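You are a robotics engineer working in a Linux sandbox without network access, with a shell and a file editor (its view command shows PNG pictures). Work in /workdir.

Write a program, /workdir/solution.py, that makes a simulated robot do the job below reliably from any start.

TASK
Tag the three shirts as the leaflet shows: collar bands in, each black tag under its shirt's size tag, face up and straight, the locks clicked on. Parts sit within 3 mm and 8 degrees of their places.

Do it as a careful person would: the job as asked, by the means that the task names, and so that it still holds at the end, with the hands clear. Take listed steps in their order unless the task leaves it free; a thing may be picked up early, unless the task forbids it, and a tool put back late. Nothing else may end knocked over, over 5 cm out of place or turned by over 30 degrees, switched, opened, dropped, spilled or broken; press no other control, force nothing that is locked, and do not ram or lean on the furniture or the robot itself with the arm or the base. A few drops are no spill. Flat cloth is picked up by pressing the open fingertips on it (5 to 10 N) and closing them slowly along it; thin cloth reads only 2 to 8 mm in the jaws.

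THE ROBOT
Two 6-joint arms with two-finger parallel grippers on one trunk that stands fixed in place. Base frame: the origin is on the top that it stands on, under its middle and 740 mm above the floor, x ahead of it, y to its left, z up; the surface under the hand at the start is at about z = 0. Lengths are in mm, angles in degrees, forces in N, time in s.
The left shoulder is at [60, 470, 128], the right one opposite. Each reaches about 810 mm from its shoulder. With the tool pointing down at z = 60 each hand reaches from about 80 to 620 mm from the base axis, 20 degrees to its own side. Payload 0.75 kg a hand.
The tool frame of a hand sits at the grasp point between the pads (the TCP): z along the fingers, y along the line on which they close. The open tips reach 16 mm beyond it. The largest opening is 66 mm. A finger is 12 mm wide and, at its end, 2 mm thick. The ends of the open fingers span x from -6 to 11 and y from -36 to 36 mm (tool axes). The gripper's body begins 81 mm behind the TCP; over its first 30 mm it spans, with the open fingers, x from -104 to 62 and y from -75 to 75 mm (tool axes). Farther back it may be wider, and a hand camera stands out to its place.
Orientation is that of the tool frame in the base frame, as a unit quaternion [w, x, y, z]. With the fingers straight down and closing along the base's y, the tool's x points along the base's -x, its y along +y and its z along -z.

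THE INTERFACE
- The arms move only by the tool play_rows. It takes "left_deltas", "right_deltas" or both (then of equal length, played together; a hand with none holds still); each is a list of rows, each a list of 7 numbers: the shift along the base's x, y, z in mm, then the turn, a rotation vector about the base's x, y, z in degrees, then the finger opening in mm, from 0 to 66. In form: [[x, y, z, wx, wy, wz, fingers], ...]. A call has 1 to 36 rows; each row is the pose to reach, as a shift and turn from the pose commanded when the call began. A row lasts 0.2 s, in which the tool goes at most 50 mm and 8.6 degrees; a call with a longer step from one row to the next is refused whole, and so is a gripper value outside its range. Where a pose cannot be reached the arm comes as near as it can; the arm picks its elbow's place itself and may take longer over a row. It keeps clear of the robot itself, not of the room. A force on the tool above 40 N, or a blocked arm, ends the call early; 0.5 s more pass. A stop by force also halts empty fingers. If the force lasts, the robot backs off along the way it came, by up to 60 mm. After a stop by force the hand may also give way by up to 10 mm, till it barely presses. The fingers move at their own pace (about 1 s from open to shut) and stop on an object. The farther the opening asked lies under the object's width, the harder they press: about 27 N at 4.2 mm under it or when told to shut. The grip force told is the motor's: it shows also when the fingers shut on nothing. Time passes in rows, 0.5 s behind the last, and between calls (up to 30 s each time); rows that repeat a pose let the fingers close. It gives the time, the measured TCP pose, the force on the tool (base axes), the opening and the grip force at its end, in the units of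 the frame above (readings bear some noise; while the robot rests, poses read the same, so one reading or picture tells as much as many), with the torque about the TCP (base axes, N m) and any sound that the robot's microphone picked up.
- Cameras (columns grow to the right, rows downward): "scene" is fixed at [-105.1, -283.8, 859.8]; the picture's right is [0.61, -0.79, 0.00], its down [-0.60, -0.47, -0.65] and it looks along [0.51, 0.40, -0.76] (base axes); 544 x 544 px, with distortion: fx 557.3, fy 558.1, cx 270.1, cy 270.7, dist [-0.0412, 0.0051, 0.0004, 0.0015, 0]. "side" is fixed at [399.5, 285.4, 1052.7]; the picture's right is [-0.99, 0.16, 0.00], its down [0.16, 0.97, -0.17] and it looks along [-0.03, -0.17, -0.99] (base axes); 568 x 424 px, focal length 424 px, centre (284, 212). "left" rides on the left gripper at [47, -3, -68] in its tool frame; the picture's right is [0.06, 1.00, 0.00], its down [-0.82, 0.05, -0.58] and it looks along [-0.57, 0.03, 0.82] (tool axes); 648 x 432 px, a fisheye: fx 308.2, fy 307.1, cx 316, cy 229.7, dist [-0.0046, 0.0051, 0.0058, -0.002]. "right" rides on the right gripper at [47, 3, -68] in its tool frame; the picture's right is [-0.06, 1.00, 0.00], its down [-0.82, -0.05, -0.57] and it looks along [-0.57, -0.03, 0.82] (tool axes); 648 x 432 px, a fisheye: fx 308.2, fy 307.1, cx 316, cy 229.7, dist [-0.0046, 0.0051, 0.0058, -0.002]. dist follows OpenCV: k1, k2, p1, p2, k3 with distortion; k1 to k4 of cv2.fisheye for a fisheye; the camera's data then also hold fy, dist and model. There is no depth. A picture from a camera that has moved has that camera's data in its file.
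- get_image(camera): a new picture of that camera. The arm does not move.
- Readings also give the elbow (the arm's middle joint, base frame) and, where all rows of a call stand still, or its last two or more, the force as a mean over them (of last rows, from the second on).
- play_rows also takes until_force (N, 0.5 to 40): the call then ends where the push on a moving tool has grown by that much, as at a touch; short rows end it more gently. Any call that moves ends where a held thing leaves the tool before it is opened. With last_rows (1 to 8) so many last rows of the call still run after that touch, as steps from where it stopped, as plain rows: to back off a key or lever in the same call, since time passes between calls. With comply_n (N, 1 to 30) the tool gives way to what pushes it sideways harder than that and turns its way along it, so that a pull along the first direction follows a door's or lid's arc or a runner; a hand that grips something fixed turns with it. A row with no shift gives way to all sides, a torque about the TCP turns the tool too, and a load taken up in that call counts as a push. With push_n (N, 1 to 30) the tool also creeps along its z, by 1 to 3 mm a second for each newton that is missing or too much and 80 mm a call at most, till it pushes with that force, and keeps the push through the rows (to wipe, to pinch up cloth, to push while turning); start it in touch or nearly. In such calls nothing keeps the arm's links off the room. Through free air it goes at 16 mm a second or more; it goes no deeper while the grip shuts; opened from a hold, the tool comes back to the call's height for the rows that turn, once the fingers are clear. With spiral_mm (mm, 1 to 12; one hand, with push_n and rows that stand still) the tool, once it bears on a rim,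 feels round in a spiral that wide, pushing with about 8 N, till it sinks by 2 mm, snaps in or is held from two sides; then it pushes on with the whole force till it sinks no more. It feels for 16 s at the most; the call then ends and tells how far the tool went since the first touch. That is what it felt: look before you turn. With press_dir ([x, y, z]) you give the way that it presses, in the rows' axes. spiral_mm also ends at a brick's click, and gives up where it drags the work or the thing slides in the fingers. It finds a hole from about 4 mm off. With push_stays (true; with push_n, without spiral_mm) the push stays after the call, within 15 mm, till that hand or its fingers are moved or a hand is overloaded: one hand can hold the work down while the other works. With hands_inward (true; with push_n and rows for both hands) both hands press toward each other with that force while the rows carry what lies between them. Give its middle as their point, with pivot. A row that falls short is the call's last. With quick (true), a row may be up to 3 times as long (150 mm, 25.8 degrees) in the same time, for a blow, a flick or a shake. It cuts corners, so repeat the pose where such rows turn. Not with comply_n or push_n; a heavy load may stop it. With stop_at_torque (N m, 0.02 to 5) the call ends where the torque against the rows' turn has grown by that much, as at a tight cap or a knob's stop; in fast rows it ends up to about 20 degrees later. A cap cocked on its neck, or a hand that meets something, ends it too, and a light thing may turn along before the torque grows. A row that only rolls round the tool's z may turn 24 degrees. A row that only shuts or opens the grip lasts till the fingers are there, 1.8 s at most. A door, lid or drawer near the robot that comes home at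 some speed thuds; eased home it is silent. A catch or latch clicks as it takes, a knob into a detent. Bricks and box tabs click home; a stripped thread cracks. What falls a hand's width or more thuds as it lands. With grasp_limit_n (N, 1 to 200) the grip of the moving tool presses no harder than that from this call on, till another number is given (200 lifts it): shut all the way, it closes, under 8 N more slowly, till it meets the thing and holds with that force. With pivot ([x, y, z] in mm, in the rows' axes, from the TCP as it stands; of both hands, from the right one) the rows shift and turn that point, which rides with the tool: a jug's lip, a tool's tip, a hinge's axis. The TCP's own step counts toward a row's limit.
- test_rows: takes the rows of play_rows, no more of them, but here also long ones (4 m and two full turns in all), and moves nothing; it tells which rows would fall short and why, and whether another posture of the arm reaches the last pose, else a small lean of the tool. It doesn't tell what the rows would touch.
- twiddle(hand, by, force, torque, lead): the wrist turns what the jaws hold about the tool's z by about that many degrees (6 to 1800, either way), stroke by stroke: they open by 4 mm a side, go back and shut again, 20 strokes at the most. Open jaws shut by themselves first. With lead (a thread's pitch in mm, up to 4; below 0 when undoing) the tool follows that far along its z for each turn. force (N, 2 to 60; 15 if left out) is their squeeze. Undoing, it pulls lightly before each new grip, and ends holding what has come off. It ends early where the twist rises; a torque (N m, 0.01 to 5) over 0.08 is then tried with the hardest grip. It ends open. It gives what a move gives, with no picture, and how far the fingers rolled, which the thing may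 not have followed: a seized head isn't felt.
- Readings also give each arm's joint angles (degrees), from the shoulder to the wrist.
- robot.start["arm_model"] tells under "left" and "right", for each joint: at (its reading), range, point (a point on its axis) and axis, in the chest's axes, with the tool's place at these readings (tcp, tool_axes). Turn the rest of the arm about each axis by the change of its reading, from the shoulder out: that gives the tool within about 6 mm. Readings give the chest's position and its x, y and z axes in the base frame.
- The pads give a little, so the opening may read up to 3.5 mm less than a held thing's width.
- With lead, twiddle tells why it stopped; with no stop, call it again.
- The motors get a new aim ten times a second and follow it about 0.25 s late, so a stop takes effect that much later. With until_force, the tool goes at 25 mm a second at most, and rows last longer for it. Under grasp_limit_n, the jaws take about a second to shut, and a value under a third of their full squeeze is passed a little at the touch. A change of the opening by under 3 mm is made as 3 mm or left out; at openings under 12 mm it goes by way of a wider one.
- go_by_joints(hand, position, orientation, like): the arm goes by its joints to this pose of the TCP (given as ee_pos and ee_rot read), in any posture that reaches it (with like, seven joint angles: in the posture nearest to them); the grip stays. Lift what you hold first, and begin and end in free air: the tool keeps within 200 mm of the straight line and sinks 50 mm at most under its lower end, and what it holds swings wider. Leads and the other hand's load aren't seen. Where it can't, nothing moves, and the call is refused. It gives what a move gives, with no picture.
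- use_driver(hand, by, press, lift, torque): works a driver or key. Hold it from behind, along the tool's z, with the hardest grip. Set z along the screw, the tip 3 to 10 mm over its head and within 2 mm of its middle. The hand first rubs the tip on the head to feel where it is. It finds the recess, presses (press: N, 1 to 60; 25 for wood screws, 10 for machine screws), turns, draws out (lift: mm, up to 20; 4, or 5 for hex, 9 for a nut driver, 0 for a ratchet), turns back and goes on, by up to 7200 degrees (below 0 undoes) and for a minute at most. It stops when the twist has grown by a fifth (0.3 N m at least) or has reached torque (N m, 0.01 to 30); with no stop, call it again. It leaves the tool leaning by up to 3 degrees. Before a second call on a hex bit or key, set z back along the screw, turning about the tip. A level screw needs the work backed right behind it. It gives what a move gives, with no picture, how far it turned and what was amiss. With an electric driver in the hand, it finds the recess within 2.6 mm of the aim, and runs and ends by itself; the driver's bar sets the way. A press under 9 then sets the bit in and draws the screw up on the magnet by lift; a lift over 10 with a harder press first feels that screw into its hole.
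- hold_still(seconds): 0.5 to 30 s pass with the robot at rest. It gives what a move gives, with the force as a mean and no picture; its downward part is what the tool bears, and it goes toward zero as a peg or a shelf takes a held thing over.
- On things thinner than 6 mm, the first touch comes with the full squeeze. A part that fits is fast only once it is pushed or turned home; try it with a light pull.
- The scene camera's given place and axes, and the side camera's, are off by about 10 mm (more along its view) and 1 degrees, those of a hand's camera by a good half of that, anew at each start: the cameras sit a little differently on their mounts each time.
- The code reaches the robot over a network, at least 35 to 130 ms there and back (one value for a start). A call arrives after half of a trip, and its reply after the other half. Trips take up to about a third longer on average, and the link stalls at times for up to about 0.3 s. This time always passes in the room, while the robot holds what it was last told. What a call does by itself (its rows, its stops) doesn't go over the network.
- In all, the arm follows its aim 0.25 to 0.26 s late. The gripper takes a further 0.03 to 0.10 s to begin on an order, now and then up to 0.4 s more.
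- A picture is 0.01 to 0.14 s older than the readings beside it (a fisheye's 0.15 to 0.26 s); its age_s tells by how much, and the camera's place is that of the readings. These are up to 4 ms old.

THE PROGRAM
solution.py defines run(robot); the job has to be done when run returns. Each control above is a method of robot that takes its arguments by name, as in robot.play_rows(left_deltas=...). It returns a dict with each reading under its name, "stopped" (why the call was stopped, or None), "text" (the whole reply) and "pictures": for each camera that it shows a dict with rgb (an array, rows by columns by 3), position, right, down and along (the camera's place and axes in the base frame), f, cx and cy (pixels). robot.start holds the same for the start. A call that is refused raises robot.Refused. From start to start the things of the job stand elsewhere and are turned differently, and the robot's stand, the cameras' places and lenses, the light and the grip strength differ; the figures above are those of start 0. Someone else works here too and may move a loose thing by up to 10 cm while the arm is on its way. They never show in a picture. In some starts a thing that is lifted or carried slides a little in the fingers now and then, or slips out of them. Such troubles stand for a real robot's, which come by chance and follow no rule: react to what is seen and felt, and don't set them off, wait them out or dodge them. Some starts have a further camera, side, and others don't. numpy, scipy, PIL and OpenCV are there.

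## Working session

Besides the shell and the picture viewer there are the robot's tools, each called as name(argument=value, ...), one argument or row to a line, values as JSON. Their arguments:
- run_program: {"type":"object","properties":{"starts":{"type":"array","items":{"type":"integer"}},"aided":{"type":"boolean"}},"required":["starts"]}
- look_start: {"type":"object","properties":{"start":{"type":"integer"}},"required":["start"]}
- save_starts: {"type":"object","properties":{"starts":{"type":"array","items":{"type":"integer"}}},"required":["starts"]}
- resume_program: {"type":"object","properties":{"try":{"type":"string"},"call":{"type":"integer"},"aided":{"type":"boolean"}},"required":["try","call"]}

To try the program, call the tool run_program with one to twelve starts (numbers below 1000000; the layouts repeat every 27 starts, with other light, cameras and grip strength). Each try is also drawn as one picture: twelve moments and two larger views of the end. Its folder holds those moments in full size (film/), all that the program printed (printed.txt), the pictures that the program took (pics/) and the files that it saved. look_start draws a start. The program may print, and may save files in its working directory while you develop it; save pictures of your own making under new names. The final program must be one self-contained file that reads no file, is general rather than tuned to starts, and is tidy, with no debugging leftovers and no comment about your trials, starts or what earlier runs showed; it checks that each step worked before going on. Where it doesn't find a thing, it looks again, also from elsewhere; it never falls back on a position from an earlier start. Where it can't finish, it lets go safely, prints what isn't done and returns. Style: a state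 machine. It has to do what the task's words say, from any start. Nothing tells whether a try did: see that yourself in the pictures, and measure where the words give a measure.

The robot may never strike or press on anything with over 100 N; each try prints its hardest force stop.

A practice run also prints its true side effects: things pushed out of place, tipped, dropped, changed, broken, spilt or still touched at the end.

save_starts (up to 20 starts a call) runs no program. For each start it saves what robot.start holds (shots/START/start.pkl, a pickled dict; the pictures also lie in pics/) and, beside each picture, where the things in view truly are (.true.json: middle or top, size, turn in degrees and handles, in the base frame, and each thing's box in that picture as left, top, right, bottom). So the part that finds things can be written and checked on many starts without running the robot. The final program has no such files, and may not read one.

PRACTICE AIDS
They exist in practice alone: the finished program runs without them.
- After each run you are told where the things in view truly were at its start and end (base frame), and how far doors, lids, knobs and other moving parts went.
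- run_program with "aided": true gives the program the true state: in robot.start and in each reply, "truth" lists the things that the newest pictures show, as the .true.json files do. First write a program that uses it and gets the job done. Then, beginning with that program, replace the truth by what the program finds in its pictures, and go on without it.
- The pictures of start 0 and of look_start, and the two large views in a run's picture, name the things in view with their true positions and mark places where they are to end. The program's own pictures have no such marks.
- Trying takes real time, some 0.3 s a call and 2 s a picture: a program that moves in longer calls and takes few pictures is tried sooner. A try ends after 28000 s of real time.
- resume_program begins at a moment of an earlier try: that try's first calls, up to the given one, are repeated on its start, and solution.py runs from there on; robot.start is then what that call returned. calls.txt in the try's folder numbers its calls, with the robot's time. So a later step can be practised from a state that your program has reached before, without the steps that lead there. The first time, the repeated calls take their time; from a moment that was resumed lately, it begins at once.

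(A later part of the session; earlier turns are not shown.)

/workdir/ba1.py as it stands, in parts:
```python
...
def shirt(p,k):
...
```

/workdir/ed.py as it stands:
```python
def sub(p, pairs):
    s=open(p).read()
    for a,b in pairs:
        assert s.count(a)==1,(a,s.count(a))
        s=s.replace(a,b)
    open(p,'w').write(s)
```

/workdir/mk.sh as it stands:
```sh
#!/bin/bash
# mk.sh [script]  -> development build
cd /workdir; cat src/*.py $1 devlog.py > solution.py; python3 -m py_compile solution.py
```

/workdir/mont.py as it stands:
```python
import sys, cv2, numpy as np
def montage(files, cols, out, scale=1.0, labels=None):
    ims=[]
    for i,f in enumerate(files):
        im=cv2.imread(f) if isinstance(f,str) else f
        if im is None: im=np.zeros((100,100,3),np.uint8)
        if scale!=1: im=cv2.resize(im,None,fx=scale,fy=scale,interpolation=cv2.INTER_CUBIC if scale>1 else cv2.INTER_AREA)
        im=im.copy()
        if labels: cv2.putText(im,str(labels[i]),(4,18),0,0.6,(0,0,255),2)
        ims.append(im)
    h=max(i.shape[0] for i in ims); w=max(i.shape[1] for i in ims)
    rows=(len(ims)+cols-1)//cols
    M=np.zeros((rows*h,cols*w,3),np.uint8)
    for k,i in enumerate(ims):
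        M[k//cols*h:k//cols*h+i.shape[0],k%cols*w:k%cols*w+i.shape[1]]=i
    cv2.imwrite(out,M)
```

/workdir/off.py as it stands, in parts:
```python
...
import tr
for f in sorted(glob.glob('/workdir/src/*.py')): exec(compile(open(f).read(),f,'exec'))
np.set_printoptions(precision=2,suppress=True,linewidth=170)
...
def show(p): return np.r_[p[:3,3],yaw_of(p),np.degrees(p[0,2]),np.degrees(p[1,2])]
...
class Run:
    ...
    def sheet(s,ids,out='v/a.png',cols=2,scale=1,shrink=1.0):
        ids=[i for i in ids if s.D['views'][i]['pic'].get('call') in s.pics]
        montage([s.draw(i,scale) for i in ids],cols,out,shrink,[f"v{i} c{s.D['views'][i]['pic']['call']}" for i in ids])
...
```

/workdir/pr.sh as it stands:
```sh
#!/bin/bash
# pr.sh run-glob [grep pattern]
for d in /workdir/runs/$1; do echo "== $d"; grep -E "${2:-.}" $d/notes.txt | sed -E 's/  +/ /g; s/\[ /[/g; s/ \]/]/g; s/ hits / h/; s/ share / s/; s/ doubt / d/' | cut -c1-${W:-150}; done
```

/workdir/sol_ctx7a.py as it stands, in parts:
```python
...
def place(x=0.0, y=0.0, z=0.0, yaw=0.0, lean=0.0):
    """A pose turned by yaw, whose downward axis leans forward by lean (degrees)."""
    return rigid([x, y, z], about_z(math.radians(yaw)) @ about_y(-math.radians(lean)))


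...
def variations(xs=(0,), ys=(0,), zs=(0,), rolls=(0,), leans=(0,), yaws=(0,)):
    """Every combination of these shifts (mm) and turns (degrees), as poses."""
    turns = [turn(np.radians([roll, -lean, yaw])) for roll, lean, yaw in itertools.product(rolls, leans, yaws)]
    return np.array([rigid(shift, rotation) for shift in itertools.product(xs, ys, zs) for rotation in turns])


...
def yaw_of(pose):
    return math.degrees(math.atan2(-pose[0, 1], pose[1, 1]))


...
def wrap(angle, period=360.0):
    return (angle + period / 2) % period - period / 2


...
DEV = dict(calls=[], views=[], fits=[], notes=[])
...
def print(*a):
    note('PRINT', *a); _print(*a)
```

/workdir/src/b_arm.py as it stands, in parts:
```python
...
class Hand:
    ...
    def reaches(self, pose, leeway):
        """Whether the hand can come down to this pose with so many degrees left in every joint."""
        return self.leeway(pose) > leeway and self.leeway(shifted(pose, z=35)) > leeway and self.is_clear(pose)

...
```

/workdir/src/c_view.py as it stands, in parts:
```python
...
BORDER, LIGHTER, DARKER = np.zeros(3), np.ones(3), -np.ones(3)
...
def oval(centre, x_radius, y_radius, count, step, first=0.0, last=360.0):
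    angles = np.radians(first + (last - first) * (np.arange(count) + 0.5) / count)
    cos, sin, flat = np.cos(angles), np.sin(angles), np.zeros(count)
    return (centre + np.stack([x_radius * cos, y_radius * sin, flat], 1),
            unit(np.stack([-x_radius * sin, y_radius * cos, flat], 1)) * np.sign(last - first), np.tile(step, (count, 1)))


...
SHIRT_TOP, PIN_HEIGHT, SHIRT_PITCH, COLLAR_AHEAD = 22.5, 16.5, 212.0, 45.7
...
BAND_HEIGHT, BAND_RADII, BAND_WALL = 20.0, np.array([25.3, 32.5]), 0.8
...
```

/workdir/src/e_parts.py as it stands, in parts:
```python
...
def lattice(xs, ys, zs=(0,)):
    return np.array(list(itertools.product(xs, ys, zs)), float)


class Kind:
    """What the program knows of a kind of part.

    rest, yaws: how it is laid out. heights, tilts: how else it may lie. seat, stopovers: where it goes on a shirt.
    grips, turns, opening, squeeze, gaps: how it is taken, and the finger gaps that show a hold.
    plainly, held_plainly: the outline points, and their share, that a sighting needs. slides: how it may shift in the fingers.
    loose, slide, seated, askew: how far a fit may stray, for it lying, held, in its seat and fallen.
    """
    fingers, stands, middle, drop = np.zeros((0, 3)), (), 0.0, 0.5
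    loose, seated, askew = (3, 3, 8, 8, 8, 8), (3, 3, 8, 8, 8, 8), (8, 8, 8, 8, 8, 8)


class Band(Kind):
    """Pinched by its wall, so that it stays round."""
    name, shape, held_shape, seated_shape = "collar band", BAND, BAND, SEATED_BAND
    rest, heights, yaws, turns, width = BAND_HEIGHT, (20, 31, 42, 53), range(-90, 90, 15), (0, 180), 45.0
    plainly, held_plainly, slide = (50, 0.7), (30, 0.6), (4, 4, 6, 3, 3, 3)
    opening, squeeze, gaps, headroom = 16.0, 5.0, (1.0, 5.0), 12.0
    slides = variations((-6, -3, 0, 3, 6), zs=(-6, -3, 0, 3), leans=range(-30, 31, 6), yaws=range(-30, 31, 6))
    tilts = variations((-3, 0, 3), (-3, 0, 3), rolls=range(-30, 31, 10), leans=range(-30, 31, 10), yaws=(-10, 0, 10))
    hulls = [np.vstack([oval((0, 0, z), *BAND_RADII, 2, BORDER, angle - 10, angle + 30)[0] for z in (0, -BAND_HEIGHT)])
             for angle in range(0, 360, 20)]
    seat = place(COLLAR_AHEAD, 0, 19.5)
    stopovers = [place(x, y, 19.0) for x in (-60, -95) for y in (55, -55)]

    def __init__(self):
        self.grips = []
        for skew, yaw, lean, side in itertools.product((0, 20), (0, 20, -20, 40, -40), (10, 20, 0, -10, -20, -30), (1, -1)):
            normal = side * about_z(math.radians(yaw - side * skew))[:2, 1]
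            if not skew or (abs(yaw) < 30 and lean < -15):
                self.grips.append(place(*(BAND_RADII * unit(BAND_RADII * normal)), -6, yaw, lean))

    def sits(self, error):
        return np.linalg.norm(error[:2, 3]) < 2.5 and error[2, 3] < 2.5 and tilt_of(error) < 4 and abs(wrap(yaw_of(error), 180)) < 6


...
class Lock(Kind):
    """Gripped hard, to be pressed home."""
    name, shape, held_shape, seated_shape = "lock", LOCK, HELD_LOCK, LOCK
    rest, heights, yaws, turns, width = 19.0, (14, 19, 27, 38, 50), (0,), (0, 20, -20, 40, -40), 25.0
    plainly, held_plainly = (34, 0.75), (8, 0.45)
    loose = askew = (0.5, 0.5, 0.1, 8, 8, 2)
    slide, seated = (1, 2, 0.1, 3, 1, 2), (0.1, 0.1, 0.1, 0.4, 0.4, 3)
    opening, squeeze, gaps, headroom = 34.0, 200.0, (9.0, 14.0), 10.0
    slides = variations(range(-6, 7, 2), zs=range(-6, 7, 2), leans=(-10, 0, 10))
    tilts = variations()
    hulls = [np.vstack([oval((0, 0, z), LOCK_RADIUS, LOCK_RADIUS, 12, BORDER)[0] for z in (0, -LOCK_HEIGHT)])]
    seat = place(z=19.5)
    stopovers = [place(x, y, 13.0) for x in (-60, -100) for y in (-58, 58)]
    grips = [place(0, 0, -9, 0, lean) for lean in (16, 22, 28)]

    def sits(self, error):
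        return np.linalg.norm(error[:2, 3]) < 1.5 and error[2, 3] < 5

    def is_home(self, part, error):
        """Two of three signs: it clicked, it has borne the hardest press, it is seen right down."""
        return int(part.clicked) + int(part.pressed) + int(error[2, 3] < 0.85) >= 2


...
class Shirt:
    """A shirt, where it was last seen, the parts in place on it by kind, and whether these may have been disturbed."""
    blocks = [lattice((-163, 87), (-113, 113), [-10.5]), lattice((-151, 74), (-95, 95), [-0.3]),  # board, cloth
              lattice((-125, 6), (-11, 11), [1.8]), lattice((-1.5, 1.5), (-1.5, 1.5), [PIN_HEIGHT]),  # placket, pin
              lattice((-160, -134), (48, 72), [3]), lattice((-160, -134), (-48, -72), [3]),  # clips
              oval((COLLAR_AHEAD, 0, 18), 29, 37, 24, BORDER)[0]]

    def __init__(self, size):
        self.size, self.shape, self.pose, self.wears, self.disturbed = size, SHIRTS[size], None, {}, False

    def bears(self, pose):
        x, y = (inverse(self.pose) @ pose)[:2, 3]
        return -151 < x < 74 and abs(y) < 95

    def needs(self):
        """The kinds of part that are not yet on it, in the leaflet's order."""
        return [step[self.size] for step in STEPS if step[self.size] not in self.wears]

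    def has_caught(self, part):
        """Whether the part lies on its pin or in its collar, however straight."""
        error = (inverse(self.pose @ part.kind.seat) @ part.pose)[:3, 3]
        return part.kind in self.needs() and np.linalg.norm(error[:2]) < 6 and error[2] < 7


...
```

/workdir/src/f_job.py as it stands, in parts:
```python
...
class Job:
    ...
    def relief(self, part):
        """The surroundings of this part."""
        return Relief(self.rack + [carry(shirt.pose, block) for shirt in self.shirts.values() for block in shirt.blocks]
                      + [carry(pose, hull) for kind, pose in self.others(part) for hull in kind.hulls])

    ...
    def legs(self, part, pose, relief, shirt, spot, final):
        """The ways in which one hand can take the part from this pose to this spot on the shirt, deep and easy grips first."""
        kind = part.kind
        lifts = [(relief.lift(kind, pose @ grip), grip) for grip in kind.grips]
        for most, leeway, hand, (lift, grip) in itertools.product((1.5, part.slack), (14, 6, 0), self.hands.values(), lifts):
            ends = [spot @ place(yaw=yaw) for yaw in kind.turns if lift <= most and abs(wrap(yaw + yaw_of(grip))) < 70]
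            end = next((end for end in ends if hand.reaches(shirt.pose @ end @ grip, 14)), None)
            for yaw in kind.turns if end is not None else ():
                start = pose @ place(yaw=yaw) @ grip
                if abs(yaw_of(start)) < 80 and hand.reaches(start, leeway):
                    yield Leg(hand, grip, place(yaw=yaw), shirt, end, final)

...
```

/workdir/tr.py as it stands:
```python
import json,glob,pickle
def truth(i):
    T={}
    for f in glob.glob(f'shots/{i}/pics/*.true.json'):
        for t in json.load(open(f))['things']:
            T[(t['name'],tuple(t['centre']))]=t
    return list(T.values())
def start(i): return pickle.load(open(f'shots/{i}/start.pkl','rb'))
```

```bash
cd /workdir && cp -r src src_ctx7 && python3 - <<'E'
from ed import sub
sub('src/e_parts.py', [
('''    fingers, stands, middle, drop = np.zeros((0, 3)), (), 0.0, 0.5
''','''    stands, middle, drop = (), 0.0, 0.5
'''),
('''    grips, turns, opening, squeeze, gaps: how it is taken, and the finger gaps that show a hold.
''','''    grips, turns, opening, fingers, squeeze, gaps: how it is taken, the room that needs, and the gaps that show a hold.
'''),
('''    hulls = [np.vstack([oval((0, 0, z), *BAND_RADII''','''    fingers = np.vstack([lattice((-5, 0, 5), (-11, -8, -4, 4, 8, 11)), lattice((-6, 0, 7), (-14, 14), [7])])
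    hulls = [np.vstack([oval((0, 0, z), *BAND_RADII'''),
('''    tilts = variations()
''','''    tilts = variations()
    fingers = np.vstack([lattice((-5, 0, 5), (-20, -17, -13, -9, 9, 13, 17, 20)), lattice((-6, 0, 8), (-24, -17, 17, 24), [9])])
'''),
('''oval((COLLAR_AHEAD, 0, 18), 29, 37, 24, BORDER)[0]]''','''oval((COLLAR_AHEAD, 0, 11), 29, 37, 24, BORDER)[0]]'''),
])
sub('src/f_job.py', [
('''        lifts = [(relief.lift(kind, pose @ grip), grip) for grip in kind.grips]
        for most, leeway, hand, (lift, grip) in itertools.product((1.5, part.slack), (14, 6, 0), self.hands.values(), lifts):
            ends = [spot @ place(yaw=yaw) for yaw in kind.turns if lift <= most and abs(wrap(yaw + yaw_of(grip))) < 70]
            end = next((end for end in ends if hand.reaches(shirt.pose @ end @ grip, 14)), None)
            for yaw in kind.turns if end is not None else ():
                start = pose @ place(yaw=yaw) @ grip
                if abs(yaw_of(start)) < 80 and hand.reaches(start, leeway):
''','''        for most, leeway, hand, grip in itertools.product((1.5, part.slack), (14, 6, 0), self.hands.values(), kind.grips):
            ends = [spot @ place(yaw=yaw) for yaw in kind.turns if abs(wrap(yaw + yaw_of(grip))) < 70]
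            end = next((end for end in ends if hand.reaches(shirt.pose @ end @ grip, 14)), None)
            for yaw in kind.turns if end is not None else ():
                start = pose @ place(yaw=yaw) @ grip
                if abs(yaw_of(start)) < 80 and relief.lift(kind, start) <= most and hand.reaches(start, leeway):
'''),
])
E
cat plan.py | head -70
```

```text
from off import *
import sys
import off; off.note=lambda *a: None
class Rob:
    def __init__(s,i): s.start=tr.start(i); s.n=0
    def test_rows(s,**kw):
        s.n+=1
        rows=list(kw.values())[0]; h=s.job.hands['left']; d=np.array(rows[-1])
        p=rigid(h.aim[:3,3]+d[:3],turn(np.radians(d[3:6]))@h.aim[:3,:3])@TIP_IN_TOOL
        o=p[:2,3]-[60,470]; ln=-np.degrees(np.arcsin((about_z(-math.radians(yaw_of(p)))@p[:3,:3])[0,2])); ok=np.linalg.norm(o)>119+12+0.65*abs(wrap(yaw_of(p)-np.degrees(np.arctan2(o[1],o[0]))))+1.1*max(ln+14,0)
        return dict(text='' if ok else 'fall short')
for i in range(27):
    r=Rob(i); job=Job(r); r.job=job
    for t in tr.truth(i):
        n, (x, y, z), yaw = t['name'], t['centre'], t['yaw'] + 90
        if n == 'shirt board':
            for size, dy in ((6, 212), (4, 0), (8, -212)): job.shirts[size] = Shirt(size); job.shirts[size].pose = place(x, y, SHIRT_TOP, yaw) @ place(38, dy)
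        elif n == 'collar band': job.parts.append(Part(BANDS, place(x, y, 20, wrap(yaw, 180))))
        elif n == 'tag lock': job.parts.append(Part(LOCKS, place(x, y, 19)))
        elif n.endswith(' tag'):
            k = BLACK_TAGS if 'black' in n else SIZE_TAGS[dict(six=6, four=4, eight=8)[n.split()[1]]]
            job.parts.append(Part(k, place(x, y, 14.5, yaw) @ place(-k.middle))); job.rack+=[carry(job.parts[-1].pose,b) for b in k.stands]
    out=[]; t0=time.time()
    try:
        while job.choose()==job.pick:
            L,p=job.leg,job.part
            lean=-np.degrees(np.arcsin((about_z(-math.radians(yaw_of(L.grip)))@L.grip[:3,:3])[0,2]))
            lw=min(L.hand.leeway(p.pose@L.turned@L.grip),L.hand.leeway(L.shirt.pose@L.spot@L.grip))
            out.append(f"{p.kind.name[:1] if p.kind in (BANDS,LOCKS,BLACK_TAGS) else p.kind.name[5]}{L.hand.side[0].upper()}{lean:.0f}"+(f"y{yaw_of(L.spot@L.grip):.0f}" if abs(yaw_of(L.spot@L.grip))>1 else '')+('>' if L.final else '~')+str(L.shirt.size)+('!%d'%lw if lw<14 else ''))
            if L.final: L.shirt.wears[p.kind]=p; job.parts.remove(p)
            else: p.pose,p.astray=L.shirt.pose@L.spot,True
    except Setback as e: out.append(str(e)+str(len(job.parts)))
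    print(i,len(out),' '.join(out),'%d tests %.0fs'%(r.n,time.time()-t0))
```

```bash
cd /workdir && (python3 plan.py > v/plan_new.txt 2>&1 &) ; sed "s#/workdir/src/#/workdir/src_ctx7/#" off.py > off7.py && sed "s/from off import/from off7 import/; s/import off; off.note/import off7; off7.note/" plan.py > plan7.py && python3 plan7.py > v/plan_old.txt 2>&1; sleep 15; diff <(sed -E 's/ [0-9]+s$//' v/plan_old.txt) <(sed -E 's/ [0-9]+s$//' v/plan_new.txt) | cut -c1-220; wc -l v/plan_*.txt; tail -2 v/plan_new.txt
```

```text
  27 v/plan_new.txt
  27 v/plan_old.txt
  54 total
25 15 cL-0~4 cR10>8 cL10>6 cL10>4 bL16>6 bL16>4 bR27>8 8L16~4 8R27>8 6L16>6 4R27>4 lR16~4 lL16>6 lR16y40>4 lR16>8 1 tests 1s
26 15 cL10~4 cR10>8 cL-0>4 cL10>6 bL16>6 bL16>4 bR27>8!9 8L16~4 8R10>8 6L16>6 4R16>4 lR16~4 lL16>6 lR16y20>4 lR16>8 1 tests 1s
```

```bash
cd /workdir && cat > e15.py <<'E'
import random
def TROUBLE(name):
    n = DEV.setdefault('troubled', {}); n[name] = n.get(name, 0) + 1
    if 'lock' not in name and n[name] <= (3 if 'size' not in name else 1) and random.random() < 0.55:
        return random.choice([random.randint(3, 36), random.randint(10, 30), random.randint(18, 36), random.randint(22, 70)])
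E
./mk.sh e15.py
```

```text
(no output)
```

run_program(
  starts=[0,7,12,16,18,26],
  aided=true,
)

```text
start 0: the program ran to its end; ended at 1192 s after 646 calls; force stops 0; side effects: none; picture: runs/043_start0/film.png
truly, at the start (base frame, mm): shirt board middle [294.0, 43.0, 20.0], turned -92.0 degrees; collar band middle [208.0, 466.0, 10.0], turned -82.0 degrees; black hang tag middle [505.0, 344.0, 14.0], turned -91.0 degrees; size six tag middle [502.0, 98.0, 14.0], turned -91.0 degrees; collar band middle [288.0, 494.0, 10.0], turned -81.0 degrees; black hang tag middle [502.0, 180.0, 14.0], turned -91.0 degrees; size four tag middle [501.0, -66.0, 14.0], turned -91.0 degrees; collar band middle [481.0, 470.0, 10.0], turned -94.0 degrees; black hang tag middle [498.0, 16.0, 14.0], turned -91.0 degrees; size eight tag middle [503.0, 262.0, 14.0], turned -91.0 degrees; tag lock middle [516.0, -146.0, 12.0], turned 89.0 degrees; tag lock middle [479.0, -187.0, 12.0], turned 89.0 degrees; tag lock middle [514.0, -230.0, 12.0], turned 89.0 degrees; tag rack middle [502.0, 64.0, 7.0], turned -91.0 degrees; thumb nut middle [310.0, -425.0, 7.0], turned 90.0 degrees; eyelet middle [370.0, -425.0, 8.0], turned 90.0 degrees
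truly, at the end (base frame, mm): shirt board middle [294.0, 43.0, 20.0], turned -92.0 degrees; collar band middle [368.0, -174.0, 32.0], turned -93.0 degrees; black hang tag middle [302.0, 256.0, 25.0], turned -93.0 degrees; size six tag middle [502.0, 98.0, 14.0], turned -91.0 degrees; collar band middle [386.0, 251.0, 32.0], turned -93.0 degrees; black hang tag middle [286.0, -170.0, 25.0], turned -93.0 degrees; size four tag middle [501.0, -66.0, 14.0], turned -91.0 degrees; collar band middle [377.0, 39.0, 32.0], turned -92.0 degrees; black hang tag middle [284.0, -169.0, 25.0], turned -93.0 degrees; size eight tag middle [288.0, -170.0, 26.0], turned -92.0 degrees; tag lock middle [516.0, -146.0, 12.0], turned 89.0 degrees; tag lock middle [479.0, -187.0, 12.0], turned 89.0 degrees; tag lock middle [514.0, -230.0, 12.0], turned 89.0 degrees; thumb nut middle [310.0, -425.0, 7.0], turned 90.0 degrees; thumb nut middle [250.0, -425.0, 7.0], turned 90.0 degrees; eyelet middle [370.0, -425.0, 8.0], turned 90.0 degrees
Setback: the left arm was stopped: HARNESS: the held thing left the tool
Setback: the left arm was stopped: HARNESS: the held thing left the tool
Setback: the right arm was stopped: HARNESS: the held thing left the tool
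Setback: the left arm was stopped: HARNESS: the held thing left the tool
Setback: the left arm was stopped: HARNESS: the held thing left the tool
Setback: the left arm was stopped: HARNESS: the held thing left the tool
Setback: the black tag is not on shirt 4
Setback: the black tag is lost
Setback: the black tag is not where it was
Setback: the black tag is lost
Setback: no black tag is in sight and in reach
Setback: no black tag is in sight and in reach
Setback: no black tag is in sight and in reach
Setback: no black tag is in sight and in reach
Setback: the black tag is not where it was
Setback: the black tag is lost
Setback: no black tag is in sight and in reach
Setback: no black tag is in sight and in reach
Setback: no black tag is in sight and in reach
Setback: no black tag is in sight and in reach
Setback: the black tag is not where it was
Setback: the black tag is lost
Not done on shirt 6: size 6 tag, lock
Not done on shirt 4: black tag, size 4 tag, lock
Not done on shirt 8: lock

start 7: the program ran to its end; ended at 885 s after 454 calls; force stops 0; side effects: none; picture: runs/043_start7/film.png
truly, at the start (base frame, mm): shirt board middle [267.0, 82.0, 20.0], turned -95.0 degrees; collar band middle [230.0, 497.0, 10.0], turned -106.0 degrees; black hang tag middle [488.0, 364.0, 14.0], turned -89.0 degrees; size six tag middle [492.0, 118.0, 14.0], turned -89.0 degrees; collar band middle [311.0, 468.0, 10.0], turned -94.0 degrees; black hang tag middle [489.0, 200.0, 14.0], turned -89.0 degrees; size four tag middle [495.0, -46.0, 14.0], turned -89.0 degrees; collar band middle [417.0, 478.0, 10.0], turned -63.0 degrees; black hang tag middle [491.0, 36.0, 14.0], turned -89.0 degrees; size eight tag middle [489.0, 282.0, 14.0],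 turned -89.0 degrees; tag lock middle [513.0, -126.0, 12.0], turned 91.0 degrees; tag lock middle [477.0, -169.0, 12.0], turned 91.0 degrees; tag lock middle [514.0, -210.0, 12.0], turned 91.0 degrees; tag rack middle [493.0, 84.0, 7.0], turned -89.0 degrees; thumb nut middle [310.0, -425.0, 7.0], turned 90.0 degrees; eyelet middle [370.0, -425.0, 8.0], turned 90.0 degrees
truly, at the end (base frame, mm): shirt board middle [267.0, 82.0, 20.0], turned -95.0 degrees; collar band middle [368.0, 286.0, 32.0], turned -96.0 degrees; black hang tag middle [286.0, 294.0, 25.0], turned -95.0 degrees; size six tag middle [291.0, 294.0, 25.0], turned -95.0 degrees; collar band middle [331.0, -137.0, 32.0], turned -95.0 degrees; black hang tag middle [267.0, 83.0, 25.0], turned -95.0 degrees; size four tag middle [275.0, 81.0, 25.0], turned -95.0 degrees; collar band middle [350.0, 75.0, 32.0], turned -95.0 degrees; black hang tag middle [248.0, -130.0, 25.0], turned -95.0 degrees; size eight tag middle [252.0, -131.0, 25.0], turned -95.0 degrees; tag lock middle [322.0, 291.0, 35.0], turned 86.0 degrees; tag lock middle [304.0, 79.0, 35.0], turned 126.0 degrees; tag lock middle [285.0, -134.0, 35.0], turned 91.0 degrees; thumb nut middle [310.0, -425.0, 7.0], turned 90.0 degrees; thumb nut middle [250.0, -425.0, 7.0], turned 90.0 degrees; eyelet middle [370.0, -425.0, 8.0], turned 90.0 degrees
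Setback: the left arm was stopped: HARNESS: the held thing left the tool
Setback: the left arm was stopped: HARNESS: the held thing left the tool
Setback: the left arm was stopped: HARNESS: the held thing left the tool
Setback: the right arm was stopped: HARNESS: the held thing left the tool
Shirt 6 is tagged.
Shirt 4 is tagged.
Shirt 8 is tagged.

start 12: the program ran to its end; ended at 982 s after 520 calls; force stops 0; side effects: none; picture: runs/043_start12/film.png
truly, at the start (base frame, mm): shirt board middle [307.0, 53.0, 20.0], turned -89.0 degrees; collar band middle [196.0, 461.0, 10.0], turned -67.0 degrees; black hang tag middle [503.0, 469.0, 14.0], turned -89.0 degrees; size six tag middle [509.0, 223.0, 14.0], turned -89.0 degrees; collar band middle [317.0, 500.0, 10.0], turned -106.0 degrees; black hang tag middle [506.0, 305.0, 14.0], turned -89.0 degrees; size four tag middle [514.0, 59.0, 14.0], turned -89.0 degrees; collar band middle [399.0, 477.0, 10.0], turned -89.0 degrees; black hang tag middle [508.0, 141.0, 14.0], turned -89.0 degrees; size eight tag middle [504.0, 387.0, 14.0], turned -89.0 degrees; tag lock middle [532.0, -20.0, 12.0], turned 91.0 degrees; tag lock middle [497.0, -63.0, 12.0], turned 91.0 degrees; tag lock middle [534.0, -104.0, 12.0], turned 91.0 degrees; tag rack middle [511.0, 189.0, 7.0], turned -89.0 degrees; tagging leaflet middle [678.0, 45.0, 133.0], turned -89.0 degrees
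truly, at the end (base frame, mm): shirt board middle [307.0, 53.0, 20.0], turned -89.0 degrees; collar band middle [393.0, -159.0, 32.0], turned -89.0 degrees; black hang tag middle [303.0, 267.0, 25.0], turned -89.0 degrees; size six tag middle [309.0, 267.0, 25.0], turned -89.0 degrees; collar band middle [386.0, 267.0, 32.0], turned -90.0 degrees; black hang tag middle [306.0, 52.0, 25.0], turned -89.0 degrees; size four tag middle [314.0, 55.0, 25.0], turned -89.0 degrees; collar band middle [390.0, 54.0, 32.0], turned -90.0 degrees; black hang tag middle [310.0, -159.0, 25.0], turned -89.0 degrees; size eight tag middle [314.0, -160.0, 25.0], turned -90.0 degrees; tag lock middle [341.0, 267.0, 35.0], turned 131.0 degrees; tag lock middle [344.0, 54.0, 35.0], turned 112.0 degrees; tag lock middle [347.0, -159.0, 35.0], turned 94.0 degrees; thumb nut middle [310.0, -425.0, 7.0], turned 90.0 degrees; thumb nut middle [250.0, -425.0, 7.0], turned 90.0 degrees; eyelet middle [370.0, -425.0, 8.0], turned 90.0 degrees
Setback: the right arm was stopped: HARNESS: the held thing left the tool
Setback: the right arm was stopped: HARNESS: the held thing left the tool
Setback: the left arm was stopped: HARNESS: the held thing left the tool
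Setback: the left arm was stopped: HARNESS: the held thing left the tool
Setback: the left arm was stopped: HARNESS: the held thing left the tool
Shirt 6 is tagged.
Shirt 4 is tagged.
Shirt 8 is tagged.

start 16: the program ran to its end; ended at 927 s after 461 calls; force stops 0; side effects: none; picture: runs/043_start16/film.png
truly, at the start (base frame, mm): shirt board middle [285.0, 71.0, 20.0], turned -86.0 degrees; collar band middle [223.0, 466.0, 10.0], turned -89.0 degrees; black hang tag middle [496.0, 363.0, 14.0], turned -90.0 degrees; size six tag middle [497.0, 117.0, 14.0], turned -90.0 degrees; collar band middle [309.0, 490.0, 10.0], turned -107.0 degrees; black hang tag middle [495.0, 199.0, 14.0], turned -90.0 degrees; size four tag middle [498.0, -47.0, 14.0], turned -90.0 degrees; collar band middle [515.0, 473.0, 10.0], turned -77.0 degrees; black hang tag middle [495.0, 35.0, 14.0], turned -90.0 degrees; size eight tag middle [496.0, 281.0, 14.0], turned -90.0 degrees; tag lock middle [515.0, -127.0, 12.0], turned 90.0 degrees; tag lock middle [479.0, -169.0, 12.0], turned 90.0 degrees; tag lock middle [515.0, -211.0, 12.0], turned 90.0 degrees; tag rack middle [498.0, 83.0, 7.0], turned -90.0 degrees; tagging leaflet middle [663.0, 91.0, 133.0], turned -90.0 degrees; thumb nut middle [310.0, -425.0, 7.0], turned 90.0 degrees
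truly, at the end (base frame, mm): shirt board middle [285.0, 71.0, 20.0], turned -86.0 degrees; collar band middle [368.0, 75.0, 32.0], turned -86.0 degrees; black hang tag middle [269.0, 284.0, 25.0], turned -86.0 degrees; size six tag middle [275.0, 283.0, 25.0], turned -86.0 degrees; collar band middle [353.0, 288.0, 32.0], turned -86.0 degrees; black hang tag middle [286.0, 70.0, 25.0], turned -86.0 degrees; size four tag middle [292.0, 72.0, 25.0], turned -86.0 degrees; collar band middle [382.0, -137.0, 32.0], turned -86.0 degrees; black hang tag middle [299.0, -142.0, 25.0], turned -86.0 degrees; size eight tag middle [303.0, -141.0, 25.0], turned -86.0 degrees; tag lock middle [307.0, 286.0, 35.0], turned 95.0 degrees; tag lock middle [322.0, 73.0, 35.0], turned 116.0 degrees; tag lock middle [337.0, -139.0, 35.0], turned 113.0 degrees; thumb nut middle [310.0, -425.0, 7.0], turned 90.0 degrees; thumb nut middle [250.0, -425.0, 7.0], turned 90.0 degrees; eyelet middle [370.0, -425.0, 8.0], turned 90.0 degrees
Setback: the left arm was stopped: HARNESS: the held thing left the tool
Setback: the left arm was stopped: HARNESS: the held thing left the tool
Setback: the left arm was stopped: HARNESS: the held thing left the tool
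Setback: the left arm was stopped: HARNESS: the held thing left the tool
Setback: the right arm was stopped: HARNESS: the held thing left the tool
Shirt 6 is tagged.
Shirt 4 is tagged.
Shirt 8 is tagged.

start 18: the program ran to its end; ended at 1099 s after 558 calls; force stops 0; side effects: none; picture: runs/043_start18/film.png
truly, at the start (base frame, mm): shirt board middle [264.0, 75.0, 20.0], turned -93.0 degrees; collar band middle [203.0, 482.0, 10.0], turned -106.0 degrees; black hang tag middle [506.0, 347.0, 14.0], turned -91.0 degrees; size six tag middle [502.0, 101.0, 14.0], turned -91.0 degrees; collar band middle [329.0, 504.0, 10.0], turned -93.0 degrees; black hang tag middle [502.0, 183.0, 14.0], turned -91.0 degrees; size four tag middle [500.0, -63.0, 14.0], turned -91.0 degrees; collar band middle [499.0, 450.0, 10.0], turned -74.0 degrees; black hang tag middle [498.0, 19.0, 14.0], turned -91.0 degrees; size eight tag middle [504.0, 265.0, 14.0], turned -91.0 degrees; tag lock middle [515.0, -143.0, 12.0], turned 89.0 degrees; tag lock middle [478.0, -184.0, 12.0], turned 89.0 degrees; tag lock middle [513.0, -227.0, 12.0], turned 89.0 degrees; tag rack middle [502.0, 67.0, 7.0], turned -91.0 degrees; tagging leaflet middle [684.0, 65.0, 133.0], turned -87.0 degrees; eyelet middle [370.0, -425.0, 8.0], turned 90.0 degrees
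truly, at the end (base frame, mm): shirt board middle [264.0, 75.0, 20.0], turned -93.0 degrees; collar band middle [347.0, 69.0, 32.0], turned -94.0 degrees; black hang tag middle [275.0, 288.0, 25.0], turned -93.0 degrees; size six tag middle [282.0, 286.0, 25.0], turned -93.0 degrees; collar band middle [359.0, 284.0, 32.0], turned -93.0 degrees; black hang tag middle [265.0, 74.0, 25.0], turned -93.0 degrees; size four tag middle [271.0, 76.0, 25.0], turned -93.0 degrees; collar band middle [335.0, -143.0, 32.0], turned -93.0 degrees; black hang tag middle [252.0, -138.0, 25.0], turned -94.0 degrees; size eight tag middle [255.0, -138.0, 25.0], turned -93.0 degrees; tag lock middle [312.0, 286.0, 35.0], turned 84.0 degrees; tag lock middle [301.0, 73.0, 35.0], turned 103.0 degrees; tag lock middle [289.0, -140.0, 35.0], turned 83.0 degrees; thumb nut middle [310.0, -425.0, 7.0], turned 90.0 degrees; thumb nut middle [250.0, -425.0, 7.0], turned 90.0 degrees; eyelet middle [370.0, -425.0, 8.0], turned 90.0 degrees
Setback: the left arm was stopped: HARNESS: the held thing left the tool
Setback: the left arm was stopped: HARNESS: the held thing left the tool
Setback: the right arm was stopped: HARNESS: the held thing left the tool
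Setback: the left arm was stopped: HARNESS: the held thing left the tool
Setback: the left arm was stopped: HARNESS: the held thing left the tool
Setback: the fingers missed the size 6 tag
Shirt 6 is tagged.
Shirt 4 is tagged.
Shirt 8 is tagged.

start 26: the program ran to its end; ended at 1308 s after 560 calls; force stops 0; side effects: none; picture: runs/043_start26/film.png
truly, at the start (base frame, mm): shirt board middle [288.0, 69.0, 20.0], turned -86.0 degrees; collar band middle [216.0, 470.0, 10.0], turned -106.0 degrees; black hang tag middle [499.0, 350.0, 14.0], turned -90.0 degrees; size six tag middle [501.0, 104.0, 14.0], turned -90.0 degrees; collar band middle [310.0, 494.0, 10.0], turned -114.0 degrees; black hang tag middle [499.0, 186.0, 14.0], turned -90.0 degrees; size four tag middle [503.0, -60.0, 14.0], turned -90.0 degrees; collar band middle [504.0, 453.0, 10.0], turned -124.0 degrees; black hang tag middle [499.0, 22.0, 14.0], turned -90.0 degrees; size eight tag middle [499.0, 268.0, 14.0], turned -90.0 degrees; tag lock middle [520.0, -140.0, 12.0], turned 90.0 degrees; tag lock middle [484.0, -182.0, 12.0], turned 90.0 degrees; tag lock middle [520.0, -224.0, 12.0], turned 90.0 degrees; tag rack middle [502.0, 70.0, 7.0], turned -90.0 degrees; tagging leaflet middle [674.0, 146.0, 133.0], turned -87.0 degrees; eyelet middle [370.0, -425.0, 8.0], turned 90.0 degrees
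truly, at the end (base frame, mm): shirt board middle [288.0, 69.0, 20.0], turned -86.0 degrees; collar band middle [371.0, 74.0, 32.0], turned -86.0 degrees; black hang tag middle [499.0, 350.0, 14.0], turned -90.0 degrees; size six tag middle [501.0, 104.0, 14.0], turned -90.0 degrees; collar band middle [355.0, 287.0, 32.0], turned -86.0 degrees; black hang tag middle [499.0, 186.0, 14.0], turned -90.0 degrees; size four tag middle [503.0, -60.0, 14.0], turned -90.0 degrees; collar band middle [508.0, 408.0, 17.0], turned -123.0 degrees; black hang tag middle [499.0, 22.0, 14.0], turned -90.0 degrees; size eight tag middle [499.0, 268.0, 14.0], turned -90.0 degrees; tag lock middle [520.0, -140.0, 12.0], turned 90.0 degrees; tag lock middle [484.0, -182.0, 12.0], turned 90.0 degrees; tag lock middle [520.0, -224.0, 12.0], turned 90.0 degrees; thumb nut middle [310.0, -425.0, 7.0], turned 90.0 degrees; thumb nut middle [250.0, -425.0, 7.0], turned 90.0 degrees; eyelet middle [370.0, -425.0, 8.0], turned 90.0 degrees
Setback: the left arm was stopped: HARNESS: the held thing left the tool
Setback: the collar band is lost
Setback: the collar band is not where it was
Setback: the left arm was stopped: HARNESS: the held thing left the tool
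Setback: no collar band is in sight and in reach
Setback: no collar band is in sight and in reach
Setback: no collar band is in sight and in reach
Setback: no collar band is in sight and in reach
Setback: no collar band is in sight and in reach
Setback: no collar band is in sight and in reach
Setback: no collar band is in sight and in reach
Setback: no collar band is in sight and in reach
Setback: no collar band is in sight and in reach
Setback: no collar band is in sight and in reach
Setback: no collar band is in sight and in reach
Setback: no collar band is in sight and in reach
Setback: no collar band is in sight and in reach
Setback: no collar band is in sight and in reach
Setback: no collar band is in sight and in reach
Setback: the collar band is lost
Not done on shirt 6: black tag, size 6 tag, lock
Not done on shirt 4: black tag, size 4 tag, lock
Not done on shirt 8: collar band, black tag, size 8 tag, lock
```

```bash
cd /workdir && W=175 ./pr.sh 043_start0 'choose|check|found|PRINT|drag|hole|spot black' | grep -vE "band" | head -48
```

```text
== /workdir/runs/043_start0
c30 v25 spot black tag h82 s1.00 d0.71/0.65 [540. 349.6 15.3 -0.9 -0.2 -0.]
c30 v25 spot black tag h81 s0.99 d0.79/0.63 [538. 16.7 14.4 -1.1 0.4 -0.]
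c30 v25 spot black tag h81 s0.99 d0.80/0.62 [539.3 184.2 15. -0.9 0.3 -0.1]
c42 v28 PRINT Setback: the left arm was stopped: HARNESS: the held thing left the tool
c65 v35 PRINT Setback: the left arm was stopped: HARNESS: the held thing left the tool
c84 v40 PRINT Setback: the right arm was stopped: HARNESS: the held thing left the tool
c164 v66 choose black tag left grip [-37. 0. -6. -0. -16. 0.] turn -0 -> 6 [0. 0. 3. -0.] final True
c173 v69 PRINT Setback: the left arm was stopped: HARNESS: the held thing left the tool
c179 v71 found black tag h75 s0.91 d0.50/1.39 [332.3 259. 39.4 -1.8 -10.1 0.8]
c179 v71 choose black tag left grip [-37. 0. -6. -0. -16. 0.] turn -0 -> 6 [0. 0. 3. -0.] final True
c193 v76 PRINT Setback: the left arm was stopped: HARNESS: the held thing left the tool
c200 v78 found black tag h64 s0.78 d0.38/1.20 [336.2 257.6 25.8 -2.5 4.2 1.6]
c202 v80 check black tag h70 s0.85 d0.27/0.79 [-0.4 -0.2 -0.1 -0.1 0. 0.2] [([302.0, 256.0, 25.0], -93.0, 0)]
c202 v80 choose black tag right grip [-69. 0. -6. -0. -26. 0.] turn -0 -> 8 [0. 0. 3. -0.] final True
c218 v86 hole [0.9 -0. 13.6 0. -0.2 0.4]
c223 v88 check black tag h75 s0.91 d0.25/0.89 [-0.4 0.9 -0.5 -0.5 -0.1 0.3] [([284.0, -169.0, 25.0], -93.0, 0)]
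c223 v88 choose black tag left grip [-37. 0. -6. -0. -16. 0.] turn -0 -> 4 [0. 0. 3. -0.] final True
c240 v94 hole [-0.9 0.8 10.5 -0.1 -0. -0.2]
c245 v96 check black tag h72 s0.88 d0.25/0.90 [-0.3 -0.4 -0.3 0.1 0.3 0.7] [([293.0, 42.0, 25.0], -92.0, 0)]
c245 v96 choose size 8 tag left grip [-33. 0. -6. -0. -16. 0.] turn -0 -> 4 [-103. 0. 3. -0.] final False
c254 v99 PRINT Setback: the left arm was stopped: HARNESS: the held thing left the tool
c260 v101 found size 8 tag h105 s0.99 d0.38/1.39 [324.4 45.2 39.7 -1.6 -10.2 0.5]
c260 v101 choose size 8 tag right grip [-33. 0. -6. -0. -16. 0.] turn -0 -> 8 [0. 0. 4. -0.] final True
c279 v107 hole [0.1 0.8 13.7 0.2 -0.8 -0.3]
c284 v109 check size 8 tag h104 s0.98 d0.29/0.72 [0.1 0.1 0.5 0.1 -0.3 0.1] [([288.0, -170.0, 26.0], -92.0, 0)]
c286 v111 check black tag h41 s0.50 d0.52/1.69 [4.9 2.4 -1. 1.9 0.6 -0.8] []
c286 v111 PRINT Setback: the black tag is not on shirt 4
c309 v121 PRINT Setback: the black tag is lost
c331 v151 spot black tag h53 s0.88 d1.20/0.90 [483.9 590.9 12.1 0.6 -0.3 0.7]
c331 v151 choose black tag left grip [-37. 0. -6. -0. -16. 0.] turn -0 -> 4 [0. 0. 3. -0.] final True
c333 v152 PRINT Setback: the black tag is not where it was
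c354 v162 PRINT Setback: the black tag is lost
c379 v198 PRINT Setback: no black tag is in sight and in reach
c404 v234 PRINT Setback: no black tag is in sight and in reach
c429 v270 PRINT Setback: no black tag is in sight and in reach
c454 v306 PRINT Setback: no black tag is in sight and in reach
c475 v336 spot black tag h50 s0.85 d1.17/0.90 [483.8 591. 13.8 0.5 -0.1 0.2]
c475 v336 choose black tag left grip [-37. 0. -6. -0. -16. 0.] turn -0 -> 4 [0. 0. 3. -0.] final True
c477 v337 PRINT Setback: the black tag is not where it was
c498 v347 PRINT Setback: the black tag is lost
c523 v383 PRINT Setback: no black tag is in sight and in reach
c548 v419 PRINT Setback: no black tag is in sight and in reach
c573 v455 PRINT Setback: no black tag is in sight and in reach
c598 v491 PRINT Setback: no black tag is in sight and in reach
c621 v524 spot black tag h62 s0.76 d1.26/0.89 [399.3 588.2 12.2 0.5 -0.5 0.7]
c621 v524 choose black tag left grip [-37. 0. -6. -0. -16. 0.] turn -0 -> 4 [0. 0. 3. -0.] final True
c623 v525 PRINT Setback: the black tag is not where it was
```

```bash
cd /workdir && W=150 ./pr.sh 043_start26 'choose|check|found|PRINT|part|spot collar|gap' | head -34; python3 - <<'E'
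import pickle
D=pickle.load(open('/workdir/runs/043_start26/log.pkl','rb'))
last=None
for i,(n,kw,r) in enumerate(D['calls']):
    if n=='get_image':
        t=[(t['centre'],t['yaw'],t['tilt']) for t in r.get('truth') or [] if 'band' in t['name'] and t['centre'][0]>440]
        if t and t!=last: print(i+1,t); last=t
E
```

```text
== /workdir/runs/043_start26
c30 v25 spot collar band h112 s0.82 d1.18/0.86 [222.4 466.9 19.9 -15.6 -0. 0.]
c30 v25 spot collar band h107 s0.79 d0.97/0.70 [316. 489.2 20.2 -24.8 -0.2 0.1]
c30 v25 spot collar band h107 s0.79 d1.00/0.74 [508.3 448.2 19.8 -35. -0. 0.3]
c31 v25 choose collar band left grip [0. 32. -6. -0. -10. 0.] turn -0 -> 4 [-95. -55. 19. -0.] final False
c33 v26 part collar band h118 s0.87 d0.52/0.73 [-0.1 1.7 0.7 2.1 -0.3 -0.5]
c35 v27 part collar band h96 s0.83 d0.39/0.66 [-0. 0.2 0.3 0.4 0.3 0.1]
c38 v27 gap 2.9 collar band 0.0
c41 v28 PRINT Setback: the left arm was stopped: HARNESS: the held thing left the tool
c65 v38 PRINT Setback: the collar band is lost
c90 v74 choose collar band left grip [0. 32. -6. -0. -10. 0.] turn -0 -> 4 [46. 0. 20. -0.] final True
c92 v75 part collar band h120 s0.88 d0.54/0.80 [-1.5 0.9 0.3 1.9 0.6 -1.]
c95 v76 part collar band h98 s0.86 d0.37/0.71 [-0.1 -0.1 -0.2 -0.3 -0.6 0.3]
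c98 v76 gap 2.3 collar band 0.0
c114 v82 check collar band h99 s0.85 d0.92/1.57 [1. -0.4 -0.1 -0.2 0. 0.4] [([371.0, 74.0, 32.0], -86.0, 0)]
c114 v82 choose collar band left grip [0. 32. -6. -0. -10. 0.] turn -0 -> 6 [46. 0. 20. -0.] final True
c116 v83 part collar band h122 s0.90 d0.48/0.76 [-1.2 1.7 -0.4 0.7 -0. -0.2]
c118 v84 part collar band h35 s0.32 d0.80/1.20 [1.7 -1.7 1.7 -1.7 -0.6 1.3]
c118 v84 PRINT Setback: the collar band is not where it was
c121 v86 found collar band h82 s0.99 d1.44/1.25 [220.9 464. 19.8 -22.3 2.7 -0.8]
c122 v86 choose collar band left grip [0. 32. -6. -0. -10. 0.] turn -0 -> 6 [46. 0. 20. -0.] final True
c124 v87 part collar band h123 s0.90 d0.45/0.73 [-0.9 0.5 -0.1 -0.4 -2.4 -0.6]
c126 v87 choose collar band left grip [0. 32. -6. -0. 0. 0.] turn -0 -> 6 [46. 0. 20. -0.] final True
c128 v88 part collar band h119 s0.90 d0.49/0.75 [-0. 0.2 0.7 0.6 0.1 -0.6]
c131 v89 part collar band h103 s0.93 d0.34/0.58 [-0.1 -0.1 0. 0.3 -0.2 0.1]
c134 v89 gap 2.6 collar band 0.0
c137 v90 PRINT Setback: the left arm was stopped: HARNESS: the held thing left the tool
c143 v92 found collar band h127 s0.93 d0.48/1.38 [273.4 282.7 44.9 3.9 0.8 -0.7]
c143 v92 choose collar band left grip [0. 32. -6. -0. -10. 0.] turn -0 -> 6 [46. 0. 20. -0.] final True
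c145 v93 part collar band h121 s0.89 d0.51/1.12 [-0. -0.1 -1.1 -1.9 -0.5 1.1]
c147 v94 part collar band h101 s0.86 d0.36/0.64 [0.1 0.4 0.2 0.4 -0. -0.2]
c150 v94 gap 2.9 collar band 0.0
c166 v100 check collar band h84 s0.72 d0.91/1.59 [0.8 0.2 0.3 0.3 -0.2 -0.1] [([355.0, 287.0, 32.0], -86.0, 0)]
c166 v100 PRINT Setback: no collar band is in sight and in reach
6 [([504.0, 453.0, 10.0], -124.0, 0)]
40 [([505.0, 455.0, 72.0], -125.0, 0)]
47 [([508.0, 408.0, 17.0], -123.0, 14)]
```

```bash
cd /workdir && python3 - <<'E'
from off import *
R=Run('043_start26')
best={}
for f in R.fits:
    if f['shape']=='BAND' and f['fn']=='best' and 29<=f['view']<=74:
        p=f['pose']; true=np.hypot(p[0,3]-508,p[1,3]-410)<10
        best.setdefault((f['view'],bool(true)),[]).append((round(float(f['share']),2),f['hits'],show(p).round(0).tolist()))
for k,v in sorted(best.items()):
    b=max(v,key=lambda x:x[0]*x[1])
    if k[1] or (b[0]>0.6 and b[1]>=50): print(k,b)
R.sheet([84,30,32,34],'v/a.png',2,1,1.0)
E
```

```text
(33, False) (0.71, 97, [524.0, 407.0, 6.0, -0.0, -35.0, 6.0])
(33, True) (0.76, 104, [512.0, 406.0, 28.0, -36.0, 1.0, 15.0])
(36, True) (0.74, 101, [512.0, 406.0, 27.0, -35.0, 0.0, 15.0])
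(38, False) (0.89, 92, [316.0, 491.0, 19.0, -26.0, 1.0, -1.0])
(38, True) (0.68, 92, [513.0, 406.0, 26.0, -32.0, -1.0, 15.0])
(58, False) (0.88, 120, [223.0, 468.0, 19.0, -17.0, 1.0, -1.0])
(64, False) (0.62, 85, [516.0, 404.0, 23.0, 43.0, 1.0, -9.0])
(64, True) (0.5, 68, [510.0, 402.0, 28.0, -16.0, -2.0, 10.0])
(67, False) (0.68, 92, [501.0, 417.0, 47.0, 4.0, 2.0, -4.0])
(67, True) (0.84, 114, [512.0, 406.0, 27.0, -31.0, -0.0, 13.0])
(70, False) (0.93, 126, [316.0, 490.0, 19.0, -27.0, -1.0, 7.0])
(73, False) (0.82, 111, [222.0, 468.0, 23.0, -17.0, -1.0, -0.0])
```

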